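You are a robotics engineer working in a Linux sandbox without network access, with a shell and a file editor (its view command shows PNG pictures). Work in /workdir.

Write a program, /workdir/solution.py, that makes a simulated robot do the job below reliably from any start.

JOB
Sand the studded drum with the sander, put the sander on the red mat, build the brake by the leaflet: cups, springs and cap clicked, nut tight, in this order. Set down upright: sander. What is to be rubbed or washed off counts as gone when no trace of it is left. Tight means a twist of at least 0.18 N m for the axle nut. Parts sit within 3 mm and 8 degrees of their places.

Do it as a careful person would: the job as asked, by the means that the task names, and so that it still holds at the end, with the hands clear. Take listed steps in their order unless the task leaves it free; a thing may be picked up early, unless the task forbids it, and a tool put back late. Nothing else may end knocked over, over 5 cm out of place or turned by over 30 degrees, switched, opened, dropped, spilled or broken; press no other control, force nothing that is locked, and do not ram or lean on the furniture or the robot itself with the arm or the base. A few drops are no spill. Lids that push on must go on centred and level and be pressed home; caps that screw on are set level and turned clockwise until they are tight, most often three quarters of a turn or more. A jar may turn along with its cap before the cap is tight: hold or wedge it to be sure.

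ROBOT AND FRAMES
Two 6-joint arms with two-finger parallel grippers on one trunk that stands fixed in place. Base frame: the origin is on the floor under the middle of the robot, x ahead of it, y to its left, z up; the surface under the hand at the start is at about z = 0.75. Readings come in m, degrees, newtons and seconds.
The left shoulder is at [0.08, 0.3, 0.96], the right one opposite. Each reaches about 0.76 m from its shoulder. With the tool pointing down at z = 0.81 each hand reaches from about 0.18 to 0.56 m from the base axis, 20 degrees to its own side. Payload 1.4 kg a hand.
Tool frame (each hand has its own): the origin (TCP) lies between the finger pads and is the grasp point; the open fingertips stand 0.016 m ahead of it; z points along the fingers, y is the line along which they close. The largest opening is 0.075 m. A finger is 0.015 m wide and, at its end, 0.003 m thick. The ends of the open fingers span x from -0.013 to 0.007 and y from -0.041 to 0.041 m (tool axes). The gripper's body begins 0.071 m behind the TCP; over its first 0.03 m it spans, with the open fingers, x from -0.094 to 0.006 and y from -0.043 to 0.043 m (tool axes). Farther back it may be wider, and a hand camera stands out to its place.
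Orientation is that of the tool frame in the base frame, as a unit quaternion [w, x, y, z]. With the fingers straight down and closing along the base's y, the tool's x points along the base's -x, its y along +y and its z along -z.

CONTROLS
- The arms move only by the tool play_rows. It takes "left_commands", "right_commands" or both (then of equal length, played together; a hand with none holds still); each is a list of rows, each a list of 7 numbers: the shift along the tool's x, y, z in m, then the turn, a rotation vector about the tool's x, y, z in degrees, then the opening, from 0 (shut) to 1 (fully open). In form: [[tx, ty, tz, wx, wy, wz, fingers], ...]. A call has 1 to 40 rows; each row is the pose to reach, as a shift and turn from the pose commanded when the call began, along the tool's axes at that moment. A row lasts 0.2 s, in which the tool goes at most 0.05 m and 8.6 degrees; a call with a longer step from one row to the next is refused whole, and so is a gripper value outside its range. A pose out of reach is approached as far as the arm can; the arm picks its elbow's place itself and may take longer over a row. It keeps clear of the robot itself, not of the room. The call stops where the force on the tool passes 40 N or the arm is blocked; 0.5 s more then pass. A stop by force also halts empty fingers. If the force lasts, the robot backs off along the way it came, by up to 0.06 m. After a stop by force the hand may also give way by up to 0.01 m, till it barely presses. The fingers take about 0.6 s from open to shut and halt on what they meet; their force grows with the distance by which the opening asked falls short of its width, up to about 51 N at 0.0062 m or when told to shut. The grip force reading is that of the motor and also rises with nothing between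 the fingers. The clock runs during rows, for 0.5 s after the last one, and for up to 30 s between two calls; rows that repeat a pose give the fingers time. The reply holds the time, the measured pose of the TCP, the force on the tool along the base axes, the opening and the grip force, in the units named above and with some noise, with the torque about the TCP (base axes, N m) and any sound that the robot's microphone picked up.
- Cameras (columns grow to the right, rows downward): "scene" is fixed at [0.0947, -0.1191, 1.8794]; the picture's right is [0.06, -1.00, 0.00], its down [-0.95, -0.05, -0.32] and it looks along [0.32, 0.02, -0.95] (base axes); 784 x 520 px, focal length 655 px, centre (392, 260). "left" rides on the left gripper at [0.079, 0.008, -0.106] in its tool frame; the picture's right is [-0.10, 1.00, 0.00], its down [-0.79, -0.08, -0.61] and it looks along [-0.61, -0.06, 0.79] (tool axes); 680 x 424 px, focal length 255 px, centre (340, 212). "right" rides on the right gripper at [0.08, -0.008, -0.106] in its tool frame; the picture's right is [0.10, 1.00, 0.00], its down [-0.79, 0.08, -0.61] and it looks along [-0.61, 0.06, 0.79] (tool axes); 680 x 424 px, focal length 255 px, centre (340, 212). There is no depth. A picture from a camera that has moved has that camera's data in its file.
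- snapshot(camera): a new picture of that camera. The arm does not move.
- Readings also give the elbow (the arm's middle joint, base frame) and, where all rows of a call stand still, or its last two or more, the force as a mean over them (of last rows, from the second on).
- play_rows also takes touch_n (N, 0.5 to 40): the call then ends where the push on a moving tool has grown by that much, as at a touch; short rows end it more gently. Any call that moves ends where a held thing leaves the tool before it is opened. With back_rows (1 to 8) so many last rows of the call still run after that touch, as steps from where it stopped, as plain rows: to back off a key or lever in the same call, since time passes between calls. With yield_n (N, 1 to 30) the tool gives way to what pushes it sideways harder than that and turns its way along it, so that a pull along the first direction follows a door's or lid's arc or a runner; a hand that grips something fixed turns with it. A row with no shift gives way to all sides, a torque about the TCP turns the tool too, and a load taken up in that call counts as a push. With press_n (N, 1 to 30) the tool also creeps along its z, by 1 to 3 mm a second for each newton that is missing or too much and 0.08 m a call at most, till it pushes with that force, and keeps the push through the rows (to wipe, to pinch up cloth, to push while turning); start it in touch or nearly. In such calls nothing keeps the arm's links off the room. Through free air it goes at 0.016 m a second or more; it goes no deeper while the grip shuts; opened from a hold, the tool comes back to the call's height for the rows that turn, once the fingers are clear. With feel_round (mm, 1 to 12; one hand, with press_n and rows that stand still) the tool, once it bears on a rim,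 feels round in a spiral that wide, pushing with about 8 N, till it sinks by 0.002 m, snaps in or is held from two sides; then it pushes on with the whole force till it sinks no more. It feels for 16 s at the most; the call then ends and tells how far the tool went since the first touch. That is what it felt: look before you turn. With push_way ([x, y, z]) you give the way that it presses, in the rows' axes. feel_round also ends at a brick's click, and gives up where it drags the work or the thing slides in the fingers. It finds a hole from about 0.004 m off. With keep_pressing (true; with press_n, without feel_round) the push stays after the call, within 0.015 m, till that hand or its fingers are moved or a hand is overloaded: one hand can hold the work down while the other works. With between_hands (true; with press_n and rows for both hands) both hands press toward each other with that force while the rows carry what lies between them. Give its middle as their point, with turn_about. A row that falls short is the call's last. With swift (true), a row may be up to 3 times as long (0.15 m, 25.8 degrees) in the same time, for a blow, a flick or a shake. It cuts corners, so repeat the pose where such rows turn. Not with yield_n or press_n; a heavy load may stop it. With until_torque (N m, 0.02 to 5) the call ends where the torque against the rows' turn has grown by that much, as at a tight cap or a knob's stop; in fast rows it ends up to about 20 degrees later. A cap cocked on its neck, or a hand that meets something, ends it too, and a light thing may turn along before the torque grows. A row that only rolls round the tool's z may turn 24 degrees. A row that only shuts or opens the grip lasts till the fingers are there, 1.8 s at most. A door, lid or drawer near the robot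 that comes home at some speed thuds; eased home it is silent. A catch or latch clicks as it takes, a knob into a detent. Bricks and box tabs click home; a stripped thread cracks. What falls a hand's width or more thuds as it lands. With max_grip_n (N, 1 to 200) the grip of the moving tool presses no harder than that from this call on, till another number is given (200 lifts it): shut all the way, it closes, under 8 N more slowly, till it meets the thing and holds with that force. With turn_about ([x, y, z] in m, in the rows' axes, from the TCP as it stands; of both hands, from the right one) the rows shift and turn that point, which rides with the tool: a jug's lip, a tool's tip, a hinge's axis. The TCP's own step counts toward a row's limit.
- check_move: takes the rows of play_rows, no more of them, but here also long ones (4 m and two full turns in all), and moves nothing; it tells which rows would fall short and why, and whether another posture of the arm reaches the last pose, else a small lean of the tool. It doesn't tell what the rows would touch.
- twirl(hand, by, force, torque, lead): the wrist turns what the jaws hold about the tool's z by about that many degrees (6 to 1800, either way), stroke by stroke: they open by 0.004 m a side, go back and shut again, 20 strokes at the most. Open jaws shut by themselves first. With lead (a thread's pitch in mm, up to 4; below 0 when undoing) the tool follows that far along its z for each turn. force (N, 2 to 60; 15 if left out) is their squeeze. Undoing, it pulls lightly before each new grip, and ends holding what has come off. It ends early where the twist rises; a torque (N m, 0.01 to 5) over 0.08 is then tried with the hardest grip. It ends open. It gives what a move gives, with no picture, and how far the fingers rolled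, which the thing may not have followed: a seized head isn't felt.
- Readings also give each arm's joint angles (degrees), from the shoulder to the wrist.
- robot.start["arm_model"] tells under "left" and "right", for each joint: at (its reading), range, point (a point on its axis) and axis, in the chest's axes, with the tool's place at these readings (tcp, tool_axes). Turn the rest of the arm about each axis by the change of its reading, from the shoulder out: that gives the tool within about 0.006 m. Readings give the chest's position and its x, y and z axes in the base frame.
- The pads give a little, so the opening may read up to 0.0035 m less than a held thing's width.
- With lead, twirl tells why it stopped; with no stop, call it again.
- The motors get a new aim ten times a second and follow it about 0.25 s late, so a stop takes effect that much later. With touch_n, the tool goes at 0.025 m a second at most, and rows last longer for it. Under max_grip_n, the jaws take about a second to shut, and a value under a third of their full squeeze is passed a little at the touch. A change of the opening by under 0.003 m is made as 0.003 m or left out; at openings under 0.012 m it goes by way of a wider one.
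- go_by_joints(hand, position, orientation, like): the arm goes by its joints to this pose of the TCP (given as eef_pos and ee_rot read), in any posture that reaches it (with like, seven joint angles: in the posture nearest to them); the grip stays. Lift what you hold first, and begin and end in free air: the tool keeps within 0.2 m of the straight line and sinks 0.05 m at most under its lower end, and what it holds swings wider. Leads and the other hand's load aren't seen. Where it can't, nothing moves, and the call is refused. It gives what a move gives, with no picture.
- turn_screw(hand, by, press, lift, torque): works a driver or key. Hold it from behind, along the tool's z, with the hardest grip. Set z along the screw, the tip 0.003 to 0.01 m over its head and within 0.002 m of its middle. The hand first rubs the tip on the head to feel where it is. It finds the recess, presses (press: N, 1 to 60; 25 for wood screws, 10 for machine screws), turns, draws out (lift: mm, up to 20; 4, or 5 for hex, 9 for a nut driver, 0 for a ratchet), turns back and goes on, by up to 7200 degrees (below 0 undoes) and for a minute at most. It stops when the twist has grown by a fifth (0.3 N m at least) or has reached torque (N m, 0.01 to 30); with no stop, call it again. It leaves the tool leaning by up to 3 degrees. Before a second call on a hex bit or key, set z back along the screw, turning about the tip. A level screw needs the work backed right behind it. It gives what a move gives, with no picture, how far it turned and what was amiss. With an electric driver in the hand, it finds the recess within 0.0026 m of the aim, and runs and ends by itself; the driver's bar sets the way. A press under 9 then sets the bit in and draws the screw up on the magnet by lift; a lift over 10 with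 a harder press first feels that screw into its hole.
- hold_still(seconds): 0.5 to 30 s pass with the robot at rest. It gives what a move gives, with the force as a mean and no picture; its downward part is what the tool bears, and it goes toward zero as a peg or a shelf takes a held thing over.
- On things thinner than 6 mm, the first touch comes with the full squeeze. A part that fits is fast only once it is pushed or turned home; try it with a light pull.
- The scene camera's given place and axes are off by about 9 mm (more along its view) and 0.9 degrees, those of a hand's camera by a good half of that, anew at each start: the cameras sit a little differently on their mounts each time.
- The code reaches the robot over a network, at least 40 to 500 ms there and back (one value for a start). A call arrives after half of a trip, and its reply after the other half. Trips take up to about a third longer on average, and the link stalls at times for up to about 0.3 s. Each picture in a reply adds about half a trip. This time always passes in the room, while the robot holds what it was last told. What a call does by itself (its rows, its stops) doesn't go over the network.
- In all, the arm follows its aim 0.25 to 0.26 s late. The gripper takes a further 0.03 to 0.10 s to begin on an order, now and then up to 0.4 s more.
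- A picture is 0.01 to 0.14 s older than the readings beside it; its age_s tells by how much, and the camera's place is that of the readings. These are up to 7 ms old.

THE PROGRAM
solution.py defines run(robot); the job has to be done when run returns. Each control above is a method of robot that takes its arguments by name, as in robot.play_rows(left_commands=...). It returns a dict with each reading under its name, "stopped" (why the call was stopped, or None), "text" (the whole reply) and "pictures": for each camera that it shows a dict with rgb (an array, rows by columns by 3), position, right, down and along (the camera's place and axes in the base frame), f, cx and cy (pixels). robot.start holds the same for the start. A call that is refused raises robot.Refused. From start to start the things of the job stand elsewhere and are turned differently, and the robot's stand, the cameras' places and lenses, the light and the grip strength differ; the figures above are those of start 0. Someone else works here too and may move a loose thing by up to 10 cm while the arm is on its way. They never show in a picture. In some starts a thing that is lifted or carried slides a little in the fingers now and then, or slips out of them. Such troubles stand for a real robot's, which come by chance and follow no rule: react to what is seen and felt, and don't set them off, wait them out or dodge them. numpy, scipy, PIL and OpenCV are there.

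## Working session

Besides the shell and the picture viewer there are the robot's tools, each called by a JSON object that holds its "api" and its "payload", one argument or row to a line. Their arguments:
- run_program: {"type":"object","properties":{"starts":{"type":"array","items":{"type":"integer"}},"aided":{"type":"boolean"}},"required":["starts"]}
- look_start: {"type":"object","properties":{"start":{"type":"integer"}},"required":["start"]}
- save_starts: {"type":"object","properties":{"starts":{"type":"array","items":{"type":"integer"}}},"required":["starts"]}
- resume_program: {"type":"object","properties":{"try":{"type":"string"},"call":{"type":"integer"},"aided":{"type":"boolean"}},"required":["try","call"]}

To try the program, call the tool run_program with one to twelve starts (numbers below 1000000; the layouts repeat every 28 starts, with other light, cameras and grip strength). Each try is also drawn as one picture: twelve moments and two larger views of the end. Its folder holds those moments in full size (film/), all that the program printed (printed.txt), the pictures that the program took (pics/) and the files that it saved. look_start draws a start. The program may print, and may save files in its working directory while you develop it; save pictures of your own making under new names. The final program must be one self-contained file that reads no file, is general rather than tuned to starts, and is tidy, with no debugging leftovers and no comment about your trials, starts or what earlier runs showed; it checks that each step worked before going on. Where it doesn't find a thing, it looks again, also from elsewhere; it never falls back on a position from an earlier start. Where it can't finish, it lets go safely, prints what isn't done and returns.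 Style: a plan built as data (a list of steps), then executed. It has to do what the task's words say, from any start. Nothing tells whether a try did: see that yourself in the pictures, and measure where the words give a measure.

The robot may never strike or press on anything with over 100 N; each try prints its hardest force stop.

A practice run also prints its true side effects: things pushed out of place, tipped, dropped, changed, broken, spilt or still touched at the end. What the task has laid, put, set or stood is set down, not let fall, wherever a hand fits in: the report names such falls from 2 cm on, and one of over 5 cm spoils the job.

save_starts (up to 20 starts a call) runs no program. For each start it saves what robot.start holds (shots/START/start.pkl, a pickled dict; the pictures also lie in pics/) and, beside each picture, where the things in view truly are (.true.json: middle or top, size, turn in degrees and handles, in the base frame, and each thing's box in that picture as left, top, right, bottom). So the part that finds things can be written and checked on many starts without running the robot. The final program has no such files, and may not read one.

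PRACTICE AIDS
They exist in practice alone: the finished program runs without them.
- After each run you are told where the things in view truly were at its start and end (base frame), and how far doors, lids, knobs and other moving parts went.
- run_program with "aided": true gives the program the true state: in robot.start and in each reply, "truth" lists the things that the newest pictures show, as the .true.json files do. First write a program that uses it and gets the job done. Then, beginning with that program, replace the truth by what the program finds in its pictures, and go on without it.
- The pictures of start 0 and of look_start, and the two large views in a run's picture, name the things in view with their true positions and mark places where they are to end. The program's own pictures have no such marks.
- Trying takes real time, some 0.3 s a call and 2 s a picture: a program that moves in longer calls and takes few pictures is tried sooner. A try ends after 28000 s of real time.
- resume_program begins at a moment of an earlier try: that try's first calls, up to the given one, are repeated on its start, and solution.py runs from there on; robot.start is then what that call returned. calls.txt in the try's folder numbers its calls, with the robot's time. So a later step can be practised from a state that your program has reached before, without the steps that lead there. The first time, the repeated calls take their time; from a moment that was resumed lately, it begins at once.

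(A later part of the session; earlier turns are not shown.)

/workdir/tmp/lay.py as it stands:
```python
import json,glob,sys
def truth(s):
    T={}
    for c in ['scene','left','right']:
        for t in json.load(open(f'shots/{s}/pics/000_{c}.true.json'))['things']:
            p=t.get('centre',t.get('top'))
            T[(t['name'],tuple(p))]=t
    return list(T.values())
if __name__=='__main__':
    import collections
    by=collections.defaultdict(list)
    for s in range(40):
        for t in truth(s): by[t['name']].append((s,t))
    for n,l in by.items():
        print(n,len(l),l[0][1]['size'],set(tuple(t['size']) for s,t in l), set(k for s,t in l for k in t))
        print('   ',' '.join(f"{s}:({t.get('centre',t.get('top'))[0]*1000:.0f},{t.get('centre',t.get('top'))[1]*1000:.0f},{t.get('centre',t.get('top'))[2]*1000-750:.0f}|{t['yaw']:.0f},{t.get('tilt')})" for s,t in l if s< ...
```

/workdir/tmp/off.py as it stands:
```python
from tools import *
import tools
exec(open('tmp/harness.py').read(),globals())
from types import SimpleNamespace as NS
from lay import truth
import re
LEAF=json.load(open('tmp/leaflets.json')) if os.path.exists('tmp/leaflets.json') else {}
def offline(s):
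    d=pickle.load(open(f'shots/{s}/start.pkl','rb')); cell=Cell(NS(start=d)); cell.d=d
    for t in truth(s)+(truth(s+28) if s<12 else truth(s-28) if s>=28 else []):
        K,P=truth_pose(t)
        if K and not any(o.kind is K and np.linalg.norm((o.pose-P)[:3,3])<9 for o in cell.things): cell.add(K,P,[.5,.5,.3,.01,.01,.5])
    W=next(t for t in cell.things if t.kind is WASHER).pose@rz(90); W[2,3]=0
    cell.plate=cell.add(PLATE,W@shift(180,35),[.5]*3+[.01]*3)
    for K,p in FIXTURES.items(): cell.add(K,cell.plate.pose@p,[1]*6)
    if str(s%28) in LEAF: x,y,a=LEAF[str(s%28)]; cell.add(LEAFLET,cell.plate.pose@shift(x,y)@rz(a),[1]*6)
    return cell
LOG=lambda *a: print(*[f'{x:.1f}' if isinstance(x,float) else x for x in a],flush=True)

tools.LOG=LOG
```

```bash
cd /workdir && wc -l src/[a-z]_*.py && cat tmp/build.sh && cat tmp/harness.py && cat tmp/dry2.py
```

```text
   125 src/a_base.py
   138 src/b_shape.py
   144 src/c_fit.py
    71 src/d_kin.py
   139 src/e_belief.py
    65 src/f_parts.py
   287 src/g_hand.py
   156 src/h_room.py
   115 src/i_kinds.py
   125 src/j_cell.py
   125 src/k_route.py
   261 src/l_moves.py
   101 src/m_sand.py
   263 src/n_drum.py
    79 src/o_nut.py
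   150 src/p_find.py
   143 src/q_survey.py
   232 src/r_job.py
  2719 total
#!/bin/bash
cd /workdir; cat src/[a-z]_*.py tmp/harness.py "$@" > solution.py
from types import SimpleNamespace as NS
import pickle as _pk, time as _time, traceback as _tb
np.set_printoptions(precision=2,suppress=True,linewidth=200)
class Rec:
    """logs all calls"""
    def __init__(s,robot):
        s._r=robot; s.start=robot.start; s.Refused=robot.Refused; s.f=open('calls.pkl','wb'); s.n=0; s.truth=robot.start.get('truth'); s.note('start',{},robot.start)
    def note(s,name,kw,r=None):
        if isinstance(r,dict) and r.get('pictures'):
            r=dict(r); r['pictures']={k:{**{a:b for a,b in v.items() if a!='rgb'},'png':cv2.imencode('.png',v['rgb'])[1]} for k,v in r['pictures'].items()}
        _pk.dump((name,kw,r),s.f); s.f.flush()
    def __getattr__(s,name):
        fn=getattr(s._r,name)
        def call(**kw):
            s.n+=1
            try: r=fn(**kw)
            except s.Refused as e: s.note(name,kw,str(e)); raise
            s.note(name,kw,r)
            if r.get('truth'): s.truth=r['truth']
            if r.get('heard'): LOG('HEARD',r['heard'])
            return r
        return call
TRUTH=True
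_DBG=dict(n=0,robot=None,pics=True)
def LOG(*a):
    print(f"[{_DBG['robot'].n}]",*[f'{x:.1f}' if isinstance(x,float) else x.round(1) if isinstance(x,np.ndarray) else x for x in a],file=_DBG['log'],flush=True)
def DEBUG(cell,hand,pic,things,fit,good):
    n=_DBG['robot'].n
    LOG('look',hand.side[0],*[f'{t.kind.name}:{s:.2f}/{c}' for t,s,c in zip(things,fit.scores,fit.counts)],f'f{min(fit.scores[-2:]):.2f} s{fit.surprise:.1f}','' if good else 'BAD')
    eye=inv(hand.camera(fit.mean)[0]); items=[(s.shape,eye@s.frame(fit.mean)[0]) for s in [t.sight for t in things]+hand.sights]
    faces=np.concatenate([apply(p,s.faces) for s,p in items]); px=[]
    for s,p in items[:len(things)]:
        P=apply(p,s.points[s.edges(inv(p)[:3,3])]); P=P[P[:,2]>10]; px.append(pic.project(P[~hidden(P,faces,2.5)]))
    if TRUTH: LOG('   T',*[(t['name'][:6],(np.array(t['centre'])*1000-BENCH).astype(int).tolist(),t['yaw'],t['tilt']) for t in _DBG['robot'].truth or [] if 'centre' in t and any(th.kind.name.split()[-1] in t['name'] and np.linalg.norm(np.array(t['centre'])*1000-BENCH-apply(th.pose,th.kind.middle))<30 for th in things if th.kind is not PLATE)])
    _DBG['robot'].note('overlay',dict(n=n,px=px,good=good,side=hand.side,names=[t.kind.name for t in things]))
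def WHERE(): return ' '.join(f'{f.name}:{f.lineno}' for f in _tb.extract_tb(__import__('sys').exc_info()[2])[2:])
def TT(th):
    if not TRUTH: return ''
    c=apply(th.pose,th.kind.middle); L=[(np.linalg.norm(np.array(t['centre'])*1000-BENCH-c),t) for t in _DBG['robot'].truth or [] if 'centre' in t and th.kind.name.split()[-1] in t['name']]
    if not L: return ''
    t=min(L,key=lambda a:a[0])[1]; return f"T{(np.array(t['centre'])*1000-BENCH).round().astype(int).tolist()}/{t['yaw']:.0f}/{t['tilt']}"
def start_dev(robot):
    robot=Rec(robot); _DBG['robot']=robot; _DBG['log']=open('log.txt','w'); return robot
def truth_pose(t):
    key='centre' if 'centre' in t else 'top'; p=np.array(t[key])*1000-BENCH; n=t['name']; T=shift(p[0],p[1],0)@rz(t['yaw'])
    if n=='relined shoe':
        T=shift(z=14)@T@rx(t['tilt'])@rz(90)@shift(.8,39,0)
        return (LEFT_SHOE,T@rx(180)) if t['tilt']>90 else (RIGHT_SHOE,T)
    if n=='return spring': return SPRING,(shift(z=16.2)@T if t['tilt']<30 else shift(z=5.3)@T@shift(y=-3.8)@rx(72))
    K={'hold-down cup':CUP,'wheel bearing':BEARING,'spacer tube':SPACER,'axle washer':WASHER,'axle nut':NUT,'dust cap':CAP,'sander':SANDER,'studded drum':DRUM,'wheel cylinder':CYLINDER,'red mat':MAT}.get(n)
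    return K,(shift(z=12)@T if K is WASHER else T)
def save_state(cell,name):
    r=cell.robot
    for h in cell.hands+[cell.watcher]: h.robot=None
    cell.robot=None
    class P(_pk.Pickler):
        def persistent_id(s,o):
            if isinstance(o,Kind): return ('K',next(k for k,v in globals().items() if v is o and k.isupper()))
            if isinstance(o,type) and o.__name__ in globals() and globals()[o.__name__] is o and o.__module__==Kind.__module__: return ('K',o.__name__)
    with open(f'state_{r.n+_DBG["n"]}.pkl','wb') as f: P(f).dump(cell)
    cell.robot=r
    for h in cell.hands+[cell.watcher]: h.robot=r
    LOG('saved',name,r.n+_DBG['n'])
def load_state(robot,path):
    class U(_pk.Unpickler):
        def persistent_load(s,p): return globals()[p[1]]
    cell=U(open(path,'rb')).load(); cell.robot=robot
    if not hasattr(cell,'watcher'): cell.watcher=Watcher(NS(start=_pk.load(open('/workdir/shots/'+path.split('_start')[1].split('/')[0]+'/start.pkl','rb'))),cell.belief)
    for h in cell.hands+[cell.watcher]: h.robot=robot
    return cell
def aided_cell(robot):
    cell=Cell(robot); T={}
    def upd():
        for t in robot.truth: T.setdefault((t['name'],tuple(t.get('centre',t.get('top')))),t)
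    upd()
    for h in cell.hands: h.go(shift(z=50)@h.pose@ry(-15)); h.sync(); cell.park(h)
    robot.snapshot(camera='scene'); upd()
    for t in T.values():
        K,P=truth_pose(t)
        if K: cell.add(K,P,[6,6,.3,.01,.01,2] if K is not SPRING else [6,6,.4,3,3,2])
    W=next(t for t in cell.things if t.kind is WASHER).pose@rz(90); W[2,3]=0
    cell.add(STAND,W,[3,3,.1,.01,.01,1]); cell.add(RACK,W@shift(250,235),[4,4,.2,.01,.01,1])
    cell.washer=first(cell,WASHER); cell.plate=P=cell.add(PLATE,W@shift(180,35),[3,3,.7,.01,.01,.3])
    for h in cell.hands:
        az=heading(P.pose[:3,3]-shoulder(h.side)); n=0
        for yaw,pitch,side,dist in [(0,15,0,150),(30,25,20,130),(-30,25,-20,130),(0,35,0,110),(0,0,0,130)]:
            g=tool_pose([0,0,0],az+yaw,pitch)@rx(side); g[:3,3]=P.pose[:3,3]+[0,0,70]-g[:3,:3]@[25,0,dist]
            if cell.room(h).free(g[None],75)[0]<18: continue
            cell.travel(h,g); p=h.snapshot()
            if not n: cell.belief.accept(cell.belief.fit(p,h.camera,h.sights,apply(h.pose,PALM),(8,5,3,2,1.3,.9,.7)))
            n+=cell.look(h,[P],50 if n<3 else 0,p)
        cell.park(h)
    return cell
def first(cell,K): return next(t for t in cell.things if t.kind is K and t.holder is None)
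"""kinematic dry run of the whole plan: python tmp/dry2.py starts [first step] [v]"""
from off import *
import traceback
V='v' in sys.argv; MSG=[]
def L(*a):
    if a and a[0]=='route': MSG.append(f"{a[2]:.0f}"+"'"*((len(a)-6)//2))
    if a and a[0] in('carry plan','spanner','press'): MSG.append(f"{a[0][:2]}{a[1]:.0f}")
    if V and a[0] not in('y','sink','turn','bear','slide'): LOG(*a)
tools.LOG=L; tools.TT=lambda t:''; tools.WHERE=lambda:''
def rest(h,aim):
    q=h.joints.copy()
    for _ in range(12): q=aim-h.ahead-h.bias+h.burden(q)/STIFFNESS
    h.joints=q; h.terms=h.error_terms(q,h.slack); h.aim=aim; h.reply={'stopped':None}
def play(h,aims,jaws=None,**o):
    if jaws is not None:
        h.jaws=float(np.clip(jaws,0,75)); fr=sys._getframe(1).f_locals
        h.opening=(21 if 'nut' in fr else getattr(fr['grasp'],'width',9.2)-1) if jaws==0 and ('grasp' in fr or 'nut' in fr) else h.jaws
    if sys._getframe(1).f_code.co_name=='bear_down': h.clicks+=1
    if 'until_torque' in o: h.torque=np.array([0,0,h.torque[2]+.3]); next(t for t in CELL.things if t.kind is NUT).base[2,3]=142
    rest(h,aims[-1])
Hand.play=play; Hand.read=lambda h,r,way=(): Gripper.read(h,r,way) if 'left_opening' in r else None; Hand.sync=lambda h:None; Hand.jump=lambda h,a: rest(h,a); Hand.snapshot=Watcher.snapshot=lambda h:None
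Cell.look=lambda *a,**k: True
def rn(cell,hand,drum):
    for _,p in itertools.islice(outlooks(cell,hand,apply(drum.pose,[0,0,66]),62),2): cell.travel(hand,p)
    cell.n=getattr(cell,'n',0)+1; return np.full(8,cell.n==1)
tools.rustiness=rn
def dry(s,steps):
    global CELL
    CELL=cell=offline(s); cell.robot=NS(hold_still=lambda **k:{}); o=[]; t0=time.time()
    for h in cell.hands: h.go(shift(z=50)@h.pose@ry(-15))
    cell.park_all()
    for k,step in enumerate(PLAN):
        if k==0: continue
        MSG.clear()
        if V: print('--',k,step.words)
        try:
            if k in steps: step.do(cell); o.append(f"{k}:"+'/'.join(MSG[:1]+[m for m in MSG if m[0]>'9'])); continue
            if k>max(steps): break
        except Exception as e:
            o.append(f"{k}:FAIL({str(e)[:45]} {' '.join(f.name for f in traceback.extract_tb(e.__traceback__)[3:6])})")
            if V: traceback.print_exc()
        for h in cell.hands:
            if h.held: h.held.put(shift(0,2000),[1]*6); h.held=None
            h.stays=False; h.push=np.zeros(3); h.weight=0; h.joints=h.aim=h.joints_for(tool_pose([260,SIDES[h.side]*580,220],SIDES[h.side]*55,28)); h.parked=True
        if k==2: cell.the(SANDER).put(cell.the(MAT).pose@shift(z=5),[1]*6)
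        if step.seat and step.seat not in cell.fitted:
            c=[t for t in cell.things if t.kind is step.seat.kind and t not in cell.fitted.values()]
            if c: th=max(c,key=lambda t:t.pose[1,3]>1500); th.put(step.seat.poses[0].copy(),[1]*6,cell.plate); cell.fitted[step.seat]=th
    if __name__=='__main__': print(s,*o,f'{time.time()-t0:.0f}s',flush=True)
    return cell
if __name__=='__main__':
    for s in eval(sys.argv[1]): dry(s,eval(sys.argv[2]) if len(sys.argv)>2 else range(18))
```

```bash
cd /workdir && cat src/r_job.py src/q_survey.py
```

```text
# ---------------------------------------------------------------------------------------------
# The steps of the job. Each can be begun again after a mishap, and checks its own result.
# ---------------------------------------------------------------------------------------------

JUST_SEATED = np.array([1.0, 1.0, 1.5, 1.5, 1.5, 1.5])
ASTRAY = np.array([5.0, 5.0, 5.0, 8.0, 8.0, 8.0])


def sand_drum(cell):
    drum, rusty, tried = cell.the(DRUM), EIGHTHS, {angle: [] for angle in EIGHTHS}
    outward = heading(drum.pose[:3, 3] - shoulder(nearer_hand(cell, drum).side))
    hand = fetch(cell, cell.the(SANDER), shift(*drum.pose[:2, 3], 100) @ rz(outward) @ spins(4)).hand
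    for _ in range(6):
        rusty = EIGHTHS[rustiness(cell, hand, drum) > RUSTY]
        if not len(rusty):
            return
        for angle in rusty:
            with contextlib.suppress(NoWay):
                rub(cell, hand, drum, angle, tried[angle])
    raise Failed("some rust is left on the drum")


def put_sander_on_mat(cell):
    sander, mat = cell.the(SANDER), cell.the(MAT)
    leg = fetch(cell, sander, mat.pose @ shift(z=5) @ spins(24), False)
    place = inv(mat.pose) @ leg.target
    cell.travel(leg.hand, tool_for(leg.hand, shift(z=70) @ leg.target))
    if not cell.look(leg.hand, [mat], 24):
        raise Lost(mat)
    set_down(cell, leg.hand, mat.pose @ place)
    if np.linalg.norm((sander.pose - mat.pose)[:2, 3]) > 15:
        raise Failed("the sander is not on the mat")


def off_seat(cell, thing):
    """How far a fitted thing is from its seat: sideways, in height and in tilt."""
    off = pose_step(inv(cell.plate.pose @ thing.base) @ thing.pose @ shift(*thing.kind.middle))
    return np.array([np.hypot(*off[:2] - thing.kind.middle[:2]), off[2] - thing.kind.middle[2], np.hypot(*off[3:5])])


def sits(cell, hand, thing, seat):
    """Whether a thing is in its seat; where one picture leaves doubt, others are taken from other sides."""
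    limits = [3.0, seat.slack + 0.7, 8.0 if thing.kind is not SPRING else 30.0]
    poses = itertools.islice(outlooks(cell, hand, apply(thing.pose, thing.kind.middle)), 3)
    seen = cell.look(hand, [*cell.marks, thing] if thing.kind is not DRUM else [thing])
    LOG("sits", seen, off_seat(cell, thing), TT(thing))
    if seen and (off_seat(cell, thing) < limits).all():
        return True
    thing.loosen(ASTRAY)
    for _, pose in poses:
        cell.travel(hand, pose)
        seen = cell.look(hand, list({*cell.marks, thing}))
        LOG("sits", seen, off_seat(cell, thing), TT(thing))
    return seen and (off_seat(cell, thing) < limits).all()


def insert(cell, seat):
    """Brings a loose part to its seat and lets it go there; gives the hand that did it."""
    loose = [thing for thing in cell.things if thing.kind is seat.kind and thing not in cell.fitted.values()]
    thing = min(loose, key=lambda thing: (not thing.holder, np.linalg.norm((thing.pose - cell.the(DRUM).pose)[:2, 3])))
    leg = fetch(cell, thing, cell.plate.pose @ seat.poses)
    hand, goal, clicks = leg.hand, inv(cell.plate.pose) @ leg.target, leg.hand.clicks
    Insertion(cell, thing, seat, goal, leg.grasp.above).run()
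    centred = np.hypot(*apply(leg.grasp.pose, GRIP_POINT)[:2]) < 9
    if seat.forces and centred and hand.clicks == clicks and not (seat.clicks and leg.grasp.above):
        bear_down(hand, seat.forces[:3])
    if hand.clicks > clicks:
        cell.clicked.add(thing)
    height = (inv(cell.plate.pose @ goal) @ thing.pose)[2, 3]
    let_go(hand, seat.spare)
    cell.fitted[seat] = thing
    thing.put(goal, JUST_SEATED + [0, 0, max(height, 0), 5 * (seat.kind is SPRING), 0, 0], cell.plate)
    cell.back_off(hand, 40)
    return hand


def fit(cell, seat):
    hand = insert(cell, seat) if seat not in cell.fitted else nearer_hand(cell, cell.plate)
    thing = cell.fitted[seat]
    for _ in range(0 if not seat.forces else 3 if seat.clicks else 1):
        if thing not in cell.clicked:
            cell.look(hand, [*cell.marks, thing])
            clicks = sum(each.clicks for each in cell.hands)
            hand = press(cell, thing, seat.forces)
            thing.put(thing.base, JUST_SEATED + [0, 0, 0, 5 * (seat.kind is SPRING), 0, 0], cell.plate)
            if sum(each.clicks for each in cell.hands) > clicks:
                cell.clicked.add(thing)
    if seat.clicks and thing in cell.clicked:
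        cell.look(hand, [*cell.marks, thing])
    elif not sits(cell, hand, thing, seat):
        del cell.fitted[seat]
        raise Failed(f"the {thing.kind.name} is not in its seat")
    elif seat.clicks:
        raise Failed(f"the {thing.kind.name} has not clicked")


def bring_drum_near(cell, drum):
    goal = lifting_place(cell, drum)
    for thing, gap in in_the_way(cell, drum, goal[None, :2, 3]).items():
        if gap[0] < 10 and thing.kind in MOVABLE:
            put_aside(cell, thing, lambda spot: path_gaps(drum, goal[None, :2, 3], spot[None])[0] > 55)
    slide_drum(cell, drum, goal)


def fit_drum(cell, seat):
    drum = cell.the(DRUM)
    for _ in range(4):
        plan = carry_plan(cell, drum, drum.pose @ DRUM.turns, np.zeros(4))
        if plan:
            break
        bring_drum_near(cell, drum)
    else:
        raise Failed("the drum cannot be brought within reach of both hands")
    place, grasps, goal = plan
    goal = inv(cell.plate.pose) @ goal
    try:
        yoke = take_drum(cell, drum, place, grasps)
        yoke.bear((5, 9, 11))
        yoke.settle(shift(z=25) @ yoke.place, (8, 6, 2), 10)
        Lowering(cell, drum, seat, goal).run()
        yoke.bear((7, 3, 0))
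    except Failed:
        leave_drum(cell, drum, shift(*drum.pose[:2, 3]) @ rz(heading(drum.pose[:3, 0])), None, JUST_FOUND)
        raise
    turned = rz(heading((inv(cell.plate.pose @ goal) @ drum.pose)[:3, 0]))
    leave_drum(cell, drum, goal @ turned, cell.plate, [0.5, 0.5, 1.5, 0.3, 0.3, 3])
    cell.fitted[seat] = drum
    cell.look(cell.hands[0], [drum])
    if not sits(cell, cell.hands[1], drum, seat):
        raise Failed("the drum is not in its seat")


def tighten_nut(cell):
    tighten(cell, cell.the(NUT))


# ---------------------------------------------------------------------------------------------
# The plan, and its execution.
# ---------------------------------------------------------------------------------------------

ANY_WAY, ACROSS = spins(24), rz([90, -90])
CLICK = {"forces": (14, 20, 25, 30), "clicks": True}


@dataclass
class Step:
    words: str
    action: object
    seat: Seat = None

    def do(self, cell):
        self.action(cell, *[self.seat] if self.seat else [])


PLAN = [
    Step("find the things", survey),
    Step("sand the drum", sand_drum),
    Step("put the sander on the red mat", put_sander_on_mat),
    Step("set the wheel cylinder in its pocket", fit, Seat(CYLINDER, shift(POCKET, 0, DECK) @ ACROSS, 4.2)),
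    *(Step(f"lay the {kind.name} on its pins", fit, Seat(kind, shift(z=SHOE_WEB)[None], 11, point=(0, side * HOLD_DOWN[1], 0)))
      for kind, side in ((RIGHT_SHOE, -1), (LEFT_SHOE, 1))),
    *(Step(f"click the {name} cup on", fit, Seat(CUP, shift(0, side * HOLD_DOWN[1], SHOE_WEB + 2.1) @ ANY_WAY, 8.3, slack=4, **CLICK))
      for name, side in (("right", -1), ("left", 1))),
    *(Step(f"click the {name} spring in", fit,
           Seat(SPRING, shift(side * SPRING_HOLE[0], 0, SHOE_WEB + 7.3) @ ACROSS, 7.5, point=(0, 0, -13), slack=4, **CLICK))
      for name, side in (("far", 1), ("near", -1))),
    Step("slide the inner bearing down the spindle", fit, Seat(BEARING, shift(z=COLLAR_TOP) @ ANY_WAY, SHOULDER_TOP - COLLAR_TOP, 32)),
    Step("slide the spacer down the spindle", fit, Seat(SPACER, shift(z=COLLAR_TOP + 12) @ ANY_WAY, SHOULDER_TOP - COLLAR_TOP - 12, 32)),
    Step("lower the drum over the shoes", fit_drum, Seat(DRUM, shift(z=DRUM_FOOT) @ ANY_WAY, 44, 85, (0, 0, 40))),
    Step("press the outer bearing into the hub", fit, Seat(BEARING, shift(z=127) @ ANY_WAY, 11.5, 32, forces=(10, 18, 25, 28), spare=8)),
    Step("lay the washer on", fit, Seat(WASHER, shift(z=139) @ ANY_WAY, 17.4, 15, spare=8)),
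    Step("set the nut on the spindle", fit, Seat(NUT, shift(z=NUT_START) @ ANY_WAY, 5.4, spare=8)),
    Step("tighten the nut", tighten_nut),
    Step("click the cap on", fit, Seat(CAP, shift(z=133) @ ANY_WAY, 6, 35, spare=8, **CLICK)),
]
ATTEMPTS = 5


def recover(cell, failure):
    """Frees the hands, finds what was lost, and sets down what is held."""
    for hand in cell.hands:
        if not hand.parked:
            hand.weight *= bool(hand.held)
            hand.relax()
            if not hand.held and hand.jaws == 0:
                hand.play([hand.aim], hand.opening + 10)
            cell.back_off(hand, 40)
    if isinstance(failure, Lost):
        thing = failure.thing
        cell.things.remove(thing)
        try:
            seek(cell, [thing.kind], [apply(thing.pose, thing.kind.middle) * [1, 1, 0]])
        except Failed:
            cell.things.append(thing)
            raise
    else:
        for hand in cell.hands:
            if hand.held:
                put_aside(cell, hand.held)


def carry_out(cell, step):
    """Does a step, beginning it again after a mishap; raises Failed if it cannot be done."""
    failure = None
    for _ in range(ATTEMPTS):
        try:
            if failure:
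                recover(cell, failure)
            return step.do(cell)
        except Failed as error:
            failure = error
            print(f"{step.words}: {failure}")
            LOG("FAILED", step.words, failure, WHERE())
    raise failure


def run(robot):
    cell = Cell(robot)
    for number, step in enumerate(PLAN):
        try:
            carry_out(cell, step)
        except Failed:
            with contextlib.suppress(Failed):
                recover(cell, None)
            print("Not done:", "; ".join(step.words for step in PLAN[number:]))
            break
    else:
        print("The job is done.")
    with contextlib.suppress(Failed):
        cell.park_all()


# ---------------------------------------------------------------------------------------------
# The survey: the plate is found, the hands are measured against it, and then all else is sought.
# ---------------------------------------------------------------------------------------------

SIGHT_LINE = unit([-0.25, 0.0, 1.0])   # from a hand's camera, clear of the fingers
AHEAD, WORK_AREA = box(200, 1000, -500, 600), box(-320, 360, -500, 520)
SURVEY_SPOTS = ((-170, 320), (30, 300), (220, 300), (100, 110), (-170, 110), (-160, -110), (40, -240), (-160, -340))
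WANTED = (DRUM, MAT, SANDER, RIGHT_SHOE, LEFT_SHOE, CAP, BEARING, BEARING, SPACER, WASHER, SPRING, SPRING, NUT, CUP, CUP, CYLINDER)
JUST_FOUND = np.array([6, 6, 0.3, 0.05, 0.05, 3])


def outlooks(cell, hand, point, steepness=0):
    """Ever new poses from which a hand's camera has a point in clear view, rather from above some angle; each with its cost."""
    yaw, pitch, swing, distance = np.mgrid[-45:46:15, -15:56:10, -20:21:20, 230:531:30].reshape(4, -1)
    poses = rz(heading(point - shoulder(hand.side)) + yaw) @ ry(180 - pitch) @ rx(swing)
    poses[:, :3, 3] = point - apply(poses, [hand.mount[:3, 3]])[:, 0] - distance[:, None] * (poses[:, :3, :3] @ SIGHT_LINE)
    room = cell.room(hand)
    joints = room.joints(poses)
    costs = strain(joints) + distance / 50 + np.abs(pitch - 10) / 40 + np.where(poses[:, 2, 3] > 135, 0, np.inf)
    costs += np.clip(steepness + np.degrees(np.arcsin(poses[:, 2, :3] @ SIGHT_LINE)), 0, None) / 5
    while costs.min() < np.inf:
        k = costs.argmin()
        if room.free(poses[k:k + 1], FULL_OPENING)[0] >= WAY_MARGIN:
            yield costs[k], poses[k]
            costs += 4 * np.exp(-np.nansum(np.square(joints - joints[k]), axis=1) / 30 ** 2)
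        costs[k] = np.inf


def view_from(cell, camera, doubt=0.5):
    picture = camera.snapshot()
    if cell.plate:
        cell.look(camera, cell.marks, 0, picture)
    fingers = [apply(sight.frame(cell.belief.mean)[0], sight.shape.faces) for sight in camera.sights]
    return View(picture, camera.eye, np.concatenate([cell.hiders(camera), *fingers]), doubt)


def views_of(cell, spots, skip):
    """Views of some spots on the bench, each by the hand that sees it best but for some poses, and a view of it all."""
    shots, views = [], []
    for spot in spots:
        options = [(*option, hand) for hand in cell.hands for option in itertools.islice(outlooks(cell, hand, spot), skip, skip + 1)]
        shots += sorted(options, key=lambda option: option[0])[:1]
    for _, pose, hand in sorted(shots, key=lambda shot: (shot[2].parked, shot[2].side)):
        with contextlib.suppress(NoWay):
            cell.travel(hand, pose, FULL_OPENING)
            views.append(view_from(cell, hand))
    cell.park_all()
    return views + [view_from(cell, cell.watcher)]


def seek(cell, wanted, spots):
    """Finds a thing for each of some kinds: first at some spots, then all over the bench and from other sides."""
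    wanted, views, found = list(wanted), [], []
    for attempt, least in enumerate((1.6, 1.5, 1.35, 1.1)):
        views += views_of(cell, spots, attempt)
        search, spots = Search(cell.plate.pose, WORK_AREA, views, cell.things), []
        for first in list(wanted):
            rivals = [kind for kind in set(wanted) if kind.paint == first.paint == RIGHT_SHOE.paint] or [first]
            merit, kind, pose = search.find(rivals)
            LOG("seek", attempt, kind.name, f"{merit:.2f}", apply(inv(cell.plate.pose), pose[:3, 3]), search.last)
            if merit > least:
                search.note(kind, pose)
                found.append(cell.add(kind, pose, JUST_FOUND + (kind is SPRING) * np.array([0, 0, 0.1, 3, 3, 0])))
                wanted.remove(kind)
            else:
                spots += [apply(pose, kind.middle)] if kind is not LEAFLET else survey_spots(cell)[4:6]
        if not wanted:
            return found
        if attempt and LEAFLET not in wanted:
            spots += survey_spots(cell)
    raise Failed(f"the {wanted[0].name} is nowhere to be seen")


def survey_spots(cell):
    return [apply(cell.plate.pose, [*spot, 0]) for spot in SURVEY_SPOTS]


def find_plate(cell):
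    """Finds the plate with cameras that are not yet measured."""
    views = [view_from(cell, cell.watcher, 1.0)]
    for hand in cell.hands:
        cell.belief.accept(cell.belief.fit(hand.snapshot(), hand.camera, hand.sights, hand.body, 0, (8, *SPREADS)))
        hand.go(shift(z=max(185 - hand.pose[2, 3], 0)) @ hand.pose @ ry(-15))
        hand.sync()
    for yaw in (-15, 10, -40):
        for hand in cell.hands:
            side = SIDES[hand.side]
            cell.move(hand, tool_pose([330, side * 200, 235], side * yaw, 15))
            views.append(view_from(cell, hand, 4.0))
            cell.park(hand)
        views.append(view_from(cell, cell.watcher, 1.0))
        search = Search(np.eye(4), AHEAD, views)
        merit, _, pose = search.find([PLATE], 8)
        LOG("plate", merit, pose_step(pose), search.last)
        if merit > 1.1:
            return cell.add(PLATE, shift(*pose[:2, 3]), [15, 15, 0.7, 0.01, 0.01, 6])
    raise Failed("the backing plate is nowhere to be seen")


def turn_plate(cell, hand, picture):
    """Turns the plate's pose to where its pins fit a picture best."""
    base = shift(*cell.plate.base[:2, 3])

    def merit(yaw):
        cell.plate.base = base @ rz(yaw)
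        return cell.belief.fit(picture, hand.camera, [cell.plate.sight], hand.solid, 60, (12, 8, *SPREADS)).scores[0]

    cell.plate.base = base @ rz(max(range(-60, 61, 10), key=merit))


def measure_hand(cell, hand, first):
    """Looks at the plate from several sides, which shows the arm's and the camera's errors."""
    good = 0
    for _, pose in itertools.islice(outlooks(cell, hand, apply(cell.plate.pose, [0, 0, 60])), 12):
        with contextlib.suppress(NoWay):
            cell.travel(hand, pose)
            picture = hand.snapshot()
            if first and not good:
                turn_plate(cell, hand, picture)
            good += cell.look(hand, [cell.plate], 60 if good < 3 else 10, picture, 0.53, (12, 8, *SPREADS))
        if good == 5:
            return
    raise Failed(f"the {hand.side} hand cannot make out the backing plate")


def nearer_hand(cell, thing):
    return min(cell.hands, key=lambda hand: np.linalg.norm(thing.pose[:3, 3] - shoulder(hand.side)))


def survey(cell):
    cell.things, cell.plate = [], None
    cell.plate = find_plate(cell)
    nearer = nearer_hand(cell, cell.plate)
    measure_hand(cell, nearer, True)
    measure_hand(cell, cell.other(nearer), False)
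    cell.park_all()
    cell.look(cell.watcher, [cell.plate], 24)
    for kind, pose in FIXTURES.items():
        cell.add(kind, cell.plate.pose @ pose, RESTING)
    seek(cell, [LEAFLET], apply(cell.plate.pose, [(30, 120, 60), (30, -120, 60)]))
    seek(cell, WANTED, survey_spots(cell))
```

```bash
cd /workdir/tmp && cat off.py | head -60; cd /workdir; (OMP_NUM_THREADS=1 nohup python tmp/dry2.py "range(0,28,2)" "range(18)" > tmp/dryA.txt 2>&1 &) ; (OMP_NUM_THREADS=1 nohup python tmp/dry2.py "range(1,28,2)" "range(18)" > tmp/dryB.txt 2>&1 &) ; cat src/j_cell.py src/k_route.py
```

```text
from tools import *
import tools
exec(open('tmp/harness.py').read(),globals())
from types import SimpleNamespace as NS
from lay import truth
import re
LEAF=json.load(open('tmp/leaflets.json')) if os.path.exists('tmp/leaflets.json') else {}
def offline(s):
    d=pickle.load(open(f'shots/{s}/start.pkl','rb')); cell=Cell(NS(start=d)); cell.d=d
    for t in truth(s)+(truth(s+28) if s<12 else truth(s-28) if s>=28 else []):
        K,P=truth_pose(t)
        if K and not any(o.kind is K and np.linalg.norm((o.pose-P)[:3,3])<9 for o in cell.things): cell.add(K,P,[.5,.5,.3,.01,.01,.5])
    W=next(t for t in cell.things if t.kind is WASHER).pose@rz(90); W[2,3]=0
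    cell.plate=cell.add(PLATE,W@shift(180,35),[.5]*3+[.01]*3)
    for K,p in FIXTURES.items(): cell.add(K,cell.plate.pose@p,[1]*6)
    if str(s%28) in LEAF: x,y,a=LEAF[str(s%28)]; cell.add(LEAFLET,cell.plate.pose@shift(x,y)@rz(a),[1]*6)
    return cell
LOG=lambda *a: print(*[f'{x:.1f}' if isinstance(x,float) else x for x in a],flush=True)

tools.LOG=LOG
# ---------------------------------------------------------------------------------------------
# The cell: both hands and all known things; looking and travelling.
# ---------------------------------------------------------------------------------------------

# What belongs to the work station, in the plate's frame: two fixtures, and the neighbouring job with its leaflet.
FIXTURES = {RACK: shift(70, 200), STAND: shift(-180, -35)}
KEEP_OUT = np.concatenate([cloud(prism(box(*plan), 0, height, GREY).faces, 8) for plan, height in
                          (((-150, 40, -900, -540), 145), ((80, 260, -1000, -725), 280))])
LOOSE_IN_HAND = np.array([0.5, 0.1, 0.5, 1.0, 2.5, 0.7])
SLID_IN_HAND = np.array([3.0, 0.3, 3.0, 2.0, 8.0, 2.0])


class Watcher:
    """The fixed camera over the bench."""

    side, held, sights = "scene", None, []

    def __init__(self, robot, belief):
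        self.robot, self.belief, self.told = robot, belief, Picture(robot.start["pictures"]["scene"]).told
        belief.reset("scene", [6.0, 6.0, 10.0, 0.7, 0.7, 0.7])

    def camera(self, x):
        return self.belief.stepped(x, "scene", self.told, self.told)

    @property
    def eye(self):
        return self.camera(self.belief.mean)[0]

    def snapshot(self):
        return Picture(self.robot.snapshot(camera="scene")["pictures"]["scene"])


class Cell:
    def __init__(self, robot):
        self.robot, self.belief = robot, Belief()
        self.watcher = Watcher(robot, self.belief)
        self.hands = [Hand(robot, self.belief, side) for side in SIDES]
        self.things, self.plate = [], None
        self.fitted, self.clicked = {}, set()   # the thing in each seat; the things that have clicked home

    def add(self, kind, pose, sigma):
        self.things.append(Thing(self.belief, kind, pose, sigma))
        return self.things[-1]

    def the(self, kind):
        return next(thing for thing in self.things if thing.kind is kind)

    @property
    def marks(self):
        """What shows where the brake is."""
        return [thing for thing in self.things if thing.kind is DRUM and thing.holder is self.plate] or [self.plate]

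    def other(self, hand):
        return self.hands[1 - self.hands.index(hand)]

    def room(self, hand, without=()):
        points = [apply(thing.pose, thing.kind.points) for thing in self.things
                  if thing not in without and not isinstance(thing.holder, Hand)]
        if self.other(hand).stays:
            points.append(self.other(hand).points)
        points.append(apply(self.plate.pose, KEEP_OUT) if self.plate else np.zeros((1, 3)))
        held = hand.held
        load = apply(inv(hand.pose) @ held.pose, held.kind.points[::len(held.kind.points) // 250 + 1]) if held else np.zeros((0, 3))
        return Room(hand, np.concatenate(points), load)

    def travel(self, hand, goal, jaws=None):
        """Goes to a pose by a free way."""
        if not self.other(hand).parked and not self.other(hand).stays:
            self.park(self.other(hand))
        self.move(hand, goal, jaws)

    def move(self, hand, goal, jaws=None):
        opening = hand.opening if jaws is None else max(jaws, hand.opening)
        way = self.room(hand).way(hand.pose, goal, opening)
        if way is None:
            raise NoWay(f"no free way for the {hand.side} hand")
        joints = [hand.joints_for(pose) for pose in way]
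        hand.parked = False
        trouble = hand.follow(joints + joints[-1:], jaws)
        if trouble:
            raise Failed(f"the {hand.side} hand was stopped: {trouble}")

    def back_off(self, hand, distance):
        hand.go(self.room(hand).clear_of(hand.pose, distance), 12)
        hand.sync()

    def park(self, hand):
        s = SIDES[hand.side]
        self.move(hand, tool_pose([260, s * 580, 220], s * 55, 28))
        hand.parked = True

    def park_all(self):
        for hand in self.hands:
            if not hand.parked:
                self.park(hand)

    def hiders(self, camera):
        """What of the robot may hide things from a camera."""
        return np.concatenate([hand.body if hand is camera else hand.solid for hand in self.hands])

    def look(self, hand, things, reach=0, picture=None, least=0.42, spreads=SPREADS):
        """Takes a picture and sharpens the belief by it; tells whether the things were where they are thought to be."""
        picture = picture or hand.snapshot()
        if hand.held in things:
            hand.held.loosen(LOOSE_IN_HAND)
        eye = inv(hand.eye)
        near = [thing for thing in self.things if thing not in things
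                and picture.shows(apply(eye @ thing.pose, thing.kind.points[::40])).any()]
        hiders = np.concatenate([self.hiders(hand)] + [apply(thing.pose, thing.kind.shape.faces) for thing in near])

        def fitted(things, reach):
            fit = self.belief.fit(picture, hand.camera, [thing.sight for thing in things] + hand.sights, hiders, reach, spreads)
            good = fit.surprise < 8 and all(score > least or count < 15 for score, count in zip(fit.scores, fit.counts))
            DEBUG(self, hand, picture, things, fit, good)
            return fit, good

        fit, good = fitted(things, reach)
        if not good and hand.held in things:
            hand.held.loosen(SLID_IN_HAND)
            fit, good = fitted(sorted(things, key=lambda thing: thing is not hand.held), 16)
        if good:
            self.belief.accept(fit)
        return good


# ---------------------------------------------------------------------------------------------
# Routes: which hand takes a thing by which grasp, and where it is set down for a new grasp.
# ---------------------------------------------------------------------------------------------

REGRASP_COST = 1.5
FREE_BENCH = box(-215, 100, -420, 340)   # in the plate's frame
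BEARING_TOP, COIL_FLAT = 12.0, 4.8
ACROSS_BEARING = ((0, 6.5), (0, -6.5), (8, 0), (-8, 0))


@dataclass
class Leg:
    """One carry: the thing counts as lying at `source` for the grasp, and is put at `target`."""
    hand: Hand
    grasp: Grasp
    source: np.ndarray
    target: np.ndarray
    final: bool


class Holds:
    """The cost of holding a thing at each of some places by each hand and grasp; rough until it is checked."""

    def __init__(self, rooms, pairs, places, spare, costs=0.0, final=False):
        self.rooms, self.pairs, self.places = rooms, pairs, places
        self.openings = np.minimum([grasp.width + spare for _, grasp in pairs], FULL_OPENING)
        self.tools = places[:, :, None] @ np.array([grasp.pose for _, grasp in pairs])
        self.tools[..., 2, 3] += [grasp.above * final for _, grasp in pairs]
        self.costs = np.zeros(self.tools.shape[:3]) + costs
        for hand, room in rooms.items():
            own = np.array([pair[0] is hand for pair in pairs])
            self.costs[..., own] += room.bounds(self.tools[:, :, own], self.openings[own])
        self.checked = self.costs == np.inf
        self.best = self.costs.min(1)

    def turn(self, place, pair):
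        return self.costs[place, :, pair].argmin()

    def pose(self, place, pair):
        return self.places[place, self.turn(place, pair)]

    def check(self, place, pair):
        """Makes a cost exact; tells whether it was so already."""
        key = place, self.turn(place, pair), pair
        if self.checked[key]:
            return True
        self.costs[key] += self.rooms[self.pairs[pair][0]].crowding(self.tools[key], self.openings[pair]) - 0.15
        self.checked[key], self.best[place, pair] = True, self.costs[place, :, pair].min()
        return False


def bench_spots(cell, thing, allowed=lambda spot: True):
    """Poses in which a thing can lie on an open part of the bench, each with its cost."""
    others = np.concatenate([apply(other.pose, other.kind.points[::4])[:, :2] for other in cell.things if other is not thing])
    size = np.linalg.norm(thing.kind.points - thing.kind.middle, axis=1).max()
    low, high = FREE_BENCH[0] + size / 3, FREE_BENCH[2] - size / 3
    grid = apply(cell.plate.pose, np.mgrid[low[0]:high[0]:15, low[1]:high[1]:15, 0:1].reshape(3, -1).T)[:, :2]
    space = cKDTree(others).query(grid)[0] - size
    reach = np.min([np.abs(np.linalg.norm(grid - shoulder(side)[:2], axis=1) - 380) for side in SIDES], 0)
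    costs = np.clip(1 - space / 45, 0, None)
    spots, taken = [], []
    for k in np.argsort(costs + reach / 400):
        if space[k] > 8 and len(taken) < 10 and all(np.linalg.norm(grid[k] - place) > 70 for place in taken) and allowed(grid[k]):
            taken.append(grid[k])
            yaws = np.arange(0, 360 / (2 if thing.kind in (CYLINDER, SANDER) else 1), 30) if len(thing.kind.turns) < 4 else [0]
            spots += [(shift(*grid[k]) @ rz(yaw) @ lying(thing.kind, 0), costs[k]) for yaw in yaws]
    return spots


def spots_for(cell, thing):
    """Where a thing can be set down for a new grasp."""
    kind = thing.kind
    spots = bench_spots(cell, thing)
    if kind is CYLINDER:
        spots += [(cell.plate.pose @ shift(x, y, DECK) @ rz(yaw), 0.5)
                  for x in (-30, 30) for y in (-42, 42) for yaw in range(0, 180, 15)]
    if kind is SPRING:
        spots += [(shift(*apply(other.pose, [0, 0, BEARING_TOP + COIL_FLAT])) @ rz(yaw) @ shift(*aside) @ rx(roll), 0.3)
                  for other in cell.things if other.kind is BEARING and not other.holder
                  for roll, end in ((0, 180), (60, 360)) for yaw in range(0, end, 30) for aside in ACROSS_BEARING]
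    return spots


def route(cell, thing, goals, fitting):
    """The first leg of the best way to bring a thing to one of some poses; fitting: they are seats, not rests."""
    kind, holder = thing.kind, thing.holder
    rooms = {hand: cell.room(hand, [thing]) for hand in cell.hands}
    pairs = [(hand, grasp) for hand in cell.hands for grasp in kind.grasps]
    if holder in cell.hands:
        pairs.append((holder, replace(holder.grasp, pose=inv(thing.pose) @ holder.pose)))
    own_costs = np.array([grasp.cost for _, grasp in pairs])
    last_costs = np.array([grasp.last for _, grasp in pairs])
    ends = Holds(rooms, pairs, np.array([goals]), *((3, last_costs, True) if fitting else (kind.spare,)))
    first = Holds(rooms, pairs, (thing.pose @ kind.turns)[None], kind.spare, own_costs)
    if holder in cell.hands:
        first.costs[:], first.checked[:] = np.inf, True
        first.costs[0, 0, -1] = 0
        first.best = first.costs.min(1)
    spots, spot_costs = zip(*spots_for(cell, thing))
    stops = Holds(rooms, pairs, np.array(spots)[:, None] @ kind.turns, kind.spare)
    retake = np.where(np.arange(len(pairs)) < 2 * len(kind.grasps), own_costs, np.inf)
    for count in itertools.count():
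        to_go, tables = ends.best[0], []
        for _ in range(3):
            takes = stops.best + (retake + to_go)
            puts = stops.best + (takes.min(1) + spot_costs + REGRASP_COST)[:, None]
            tables.append((to_go, takes, puts))
            to_go = np.minimum(to_go, puts.min(0))
        pair = (first.best[0] + to_go).argmin()
        total = first.best[0, pair] + to_go[pair]
        if total == np.inf:
            raise Failed(f"no way to bring the {kind.name}")
        steps = [(first, 0, pair)]
        for direct, takes, puts in tables[::-1]:
            if puts[:, pair].min() < direct[pair]:
                spot = puts[:, pair].argmin()
                steps += [(stops, spot, pair), (stops, spot, takes[spot].argmin())]
                pair = steps[-1][2]
        steps.append((ends, 0, pair))
        if all([holds.check(place, pair) for holds, place, pair in steps]):
            holds, place, pair = steps[1]
            LOG("route", kind.name, total, count, *[f"{pairs[p][0].side[0]}{p % len(kind.grasps)}@{h.pose(s, p)[:3, 3].round().astype(int)}:{h.best[s, p]:.1f}" for h, s, p in steps])
            return Leg(*pairs[pair], first.pose(0, pair), holds.pose(place, pair), holds is ends)
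```

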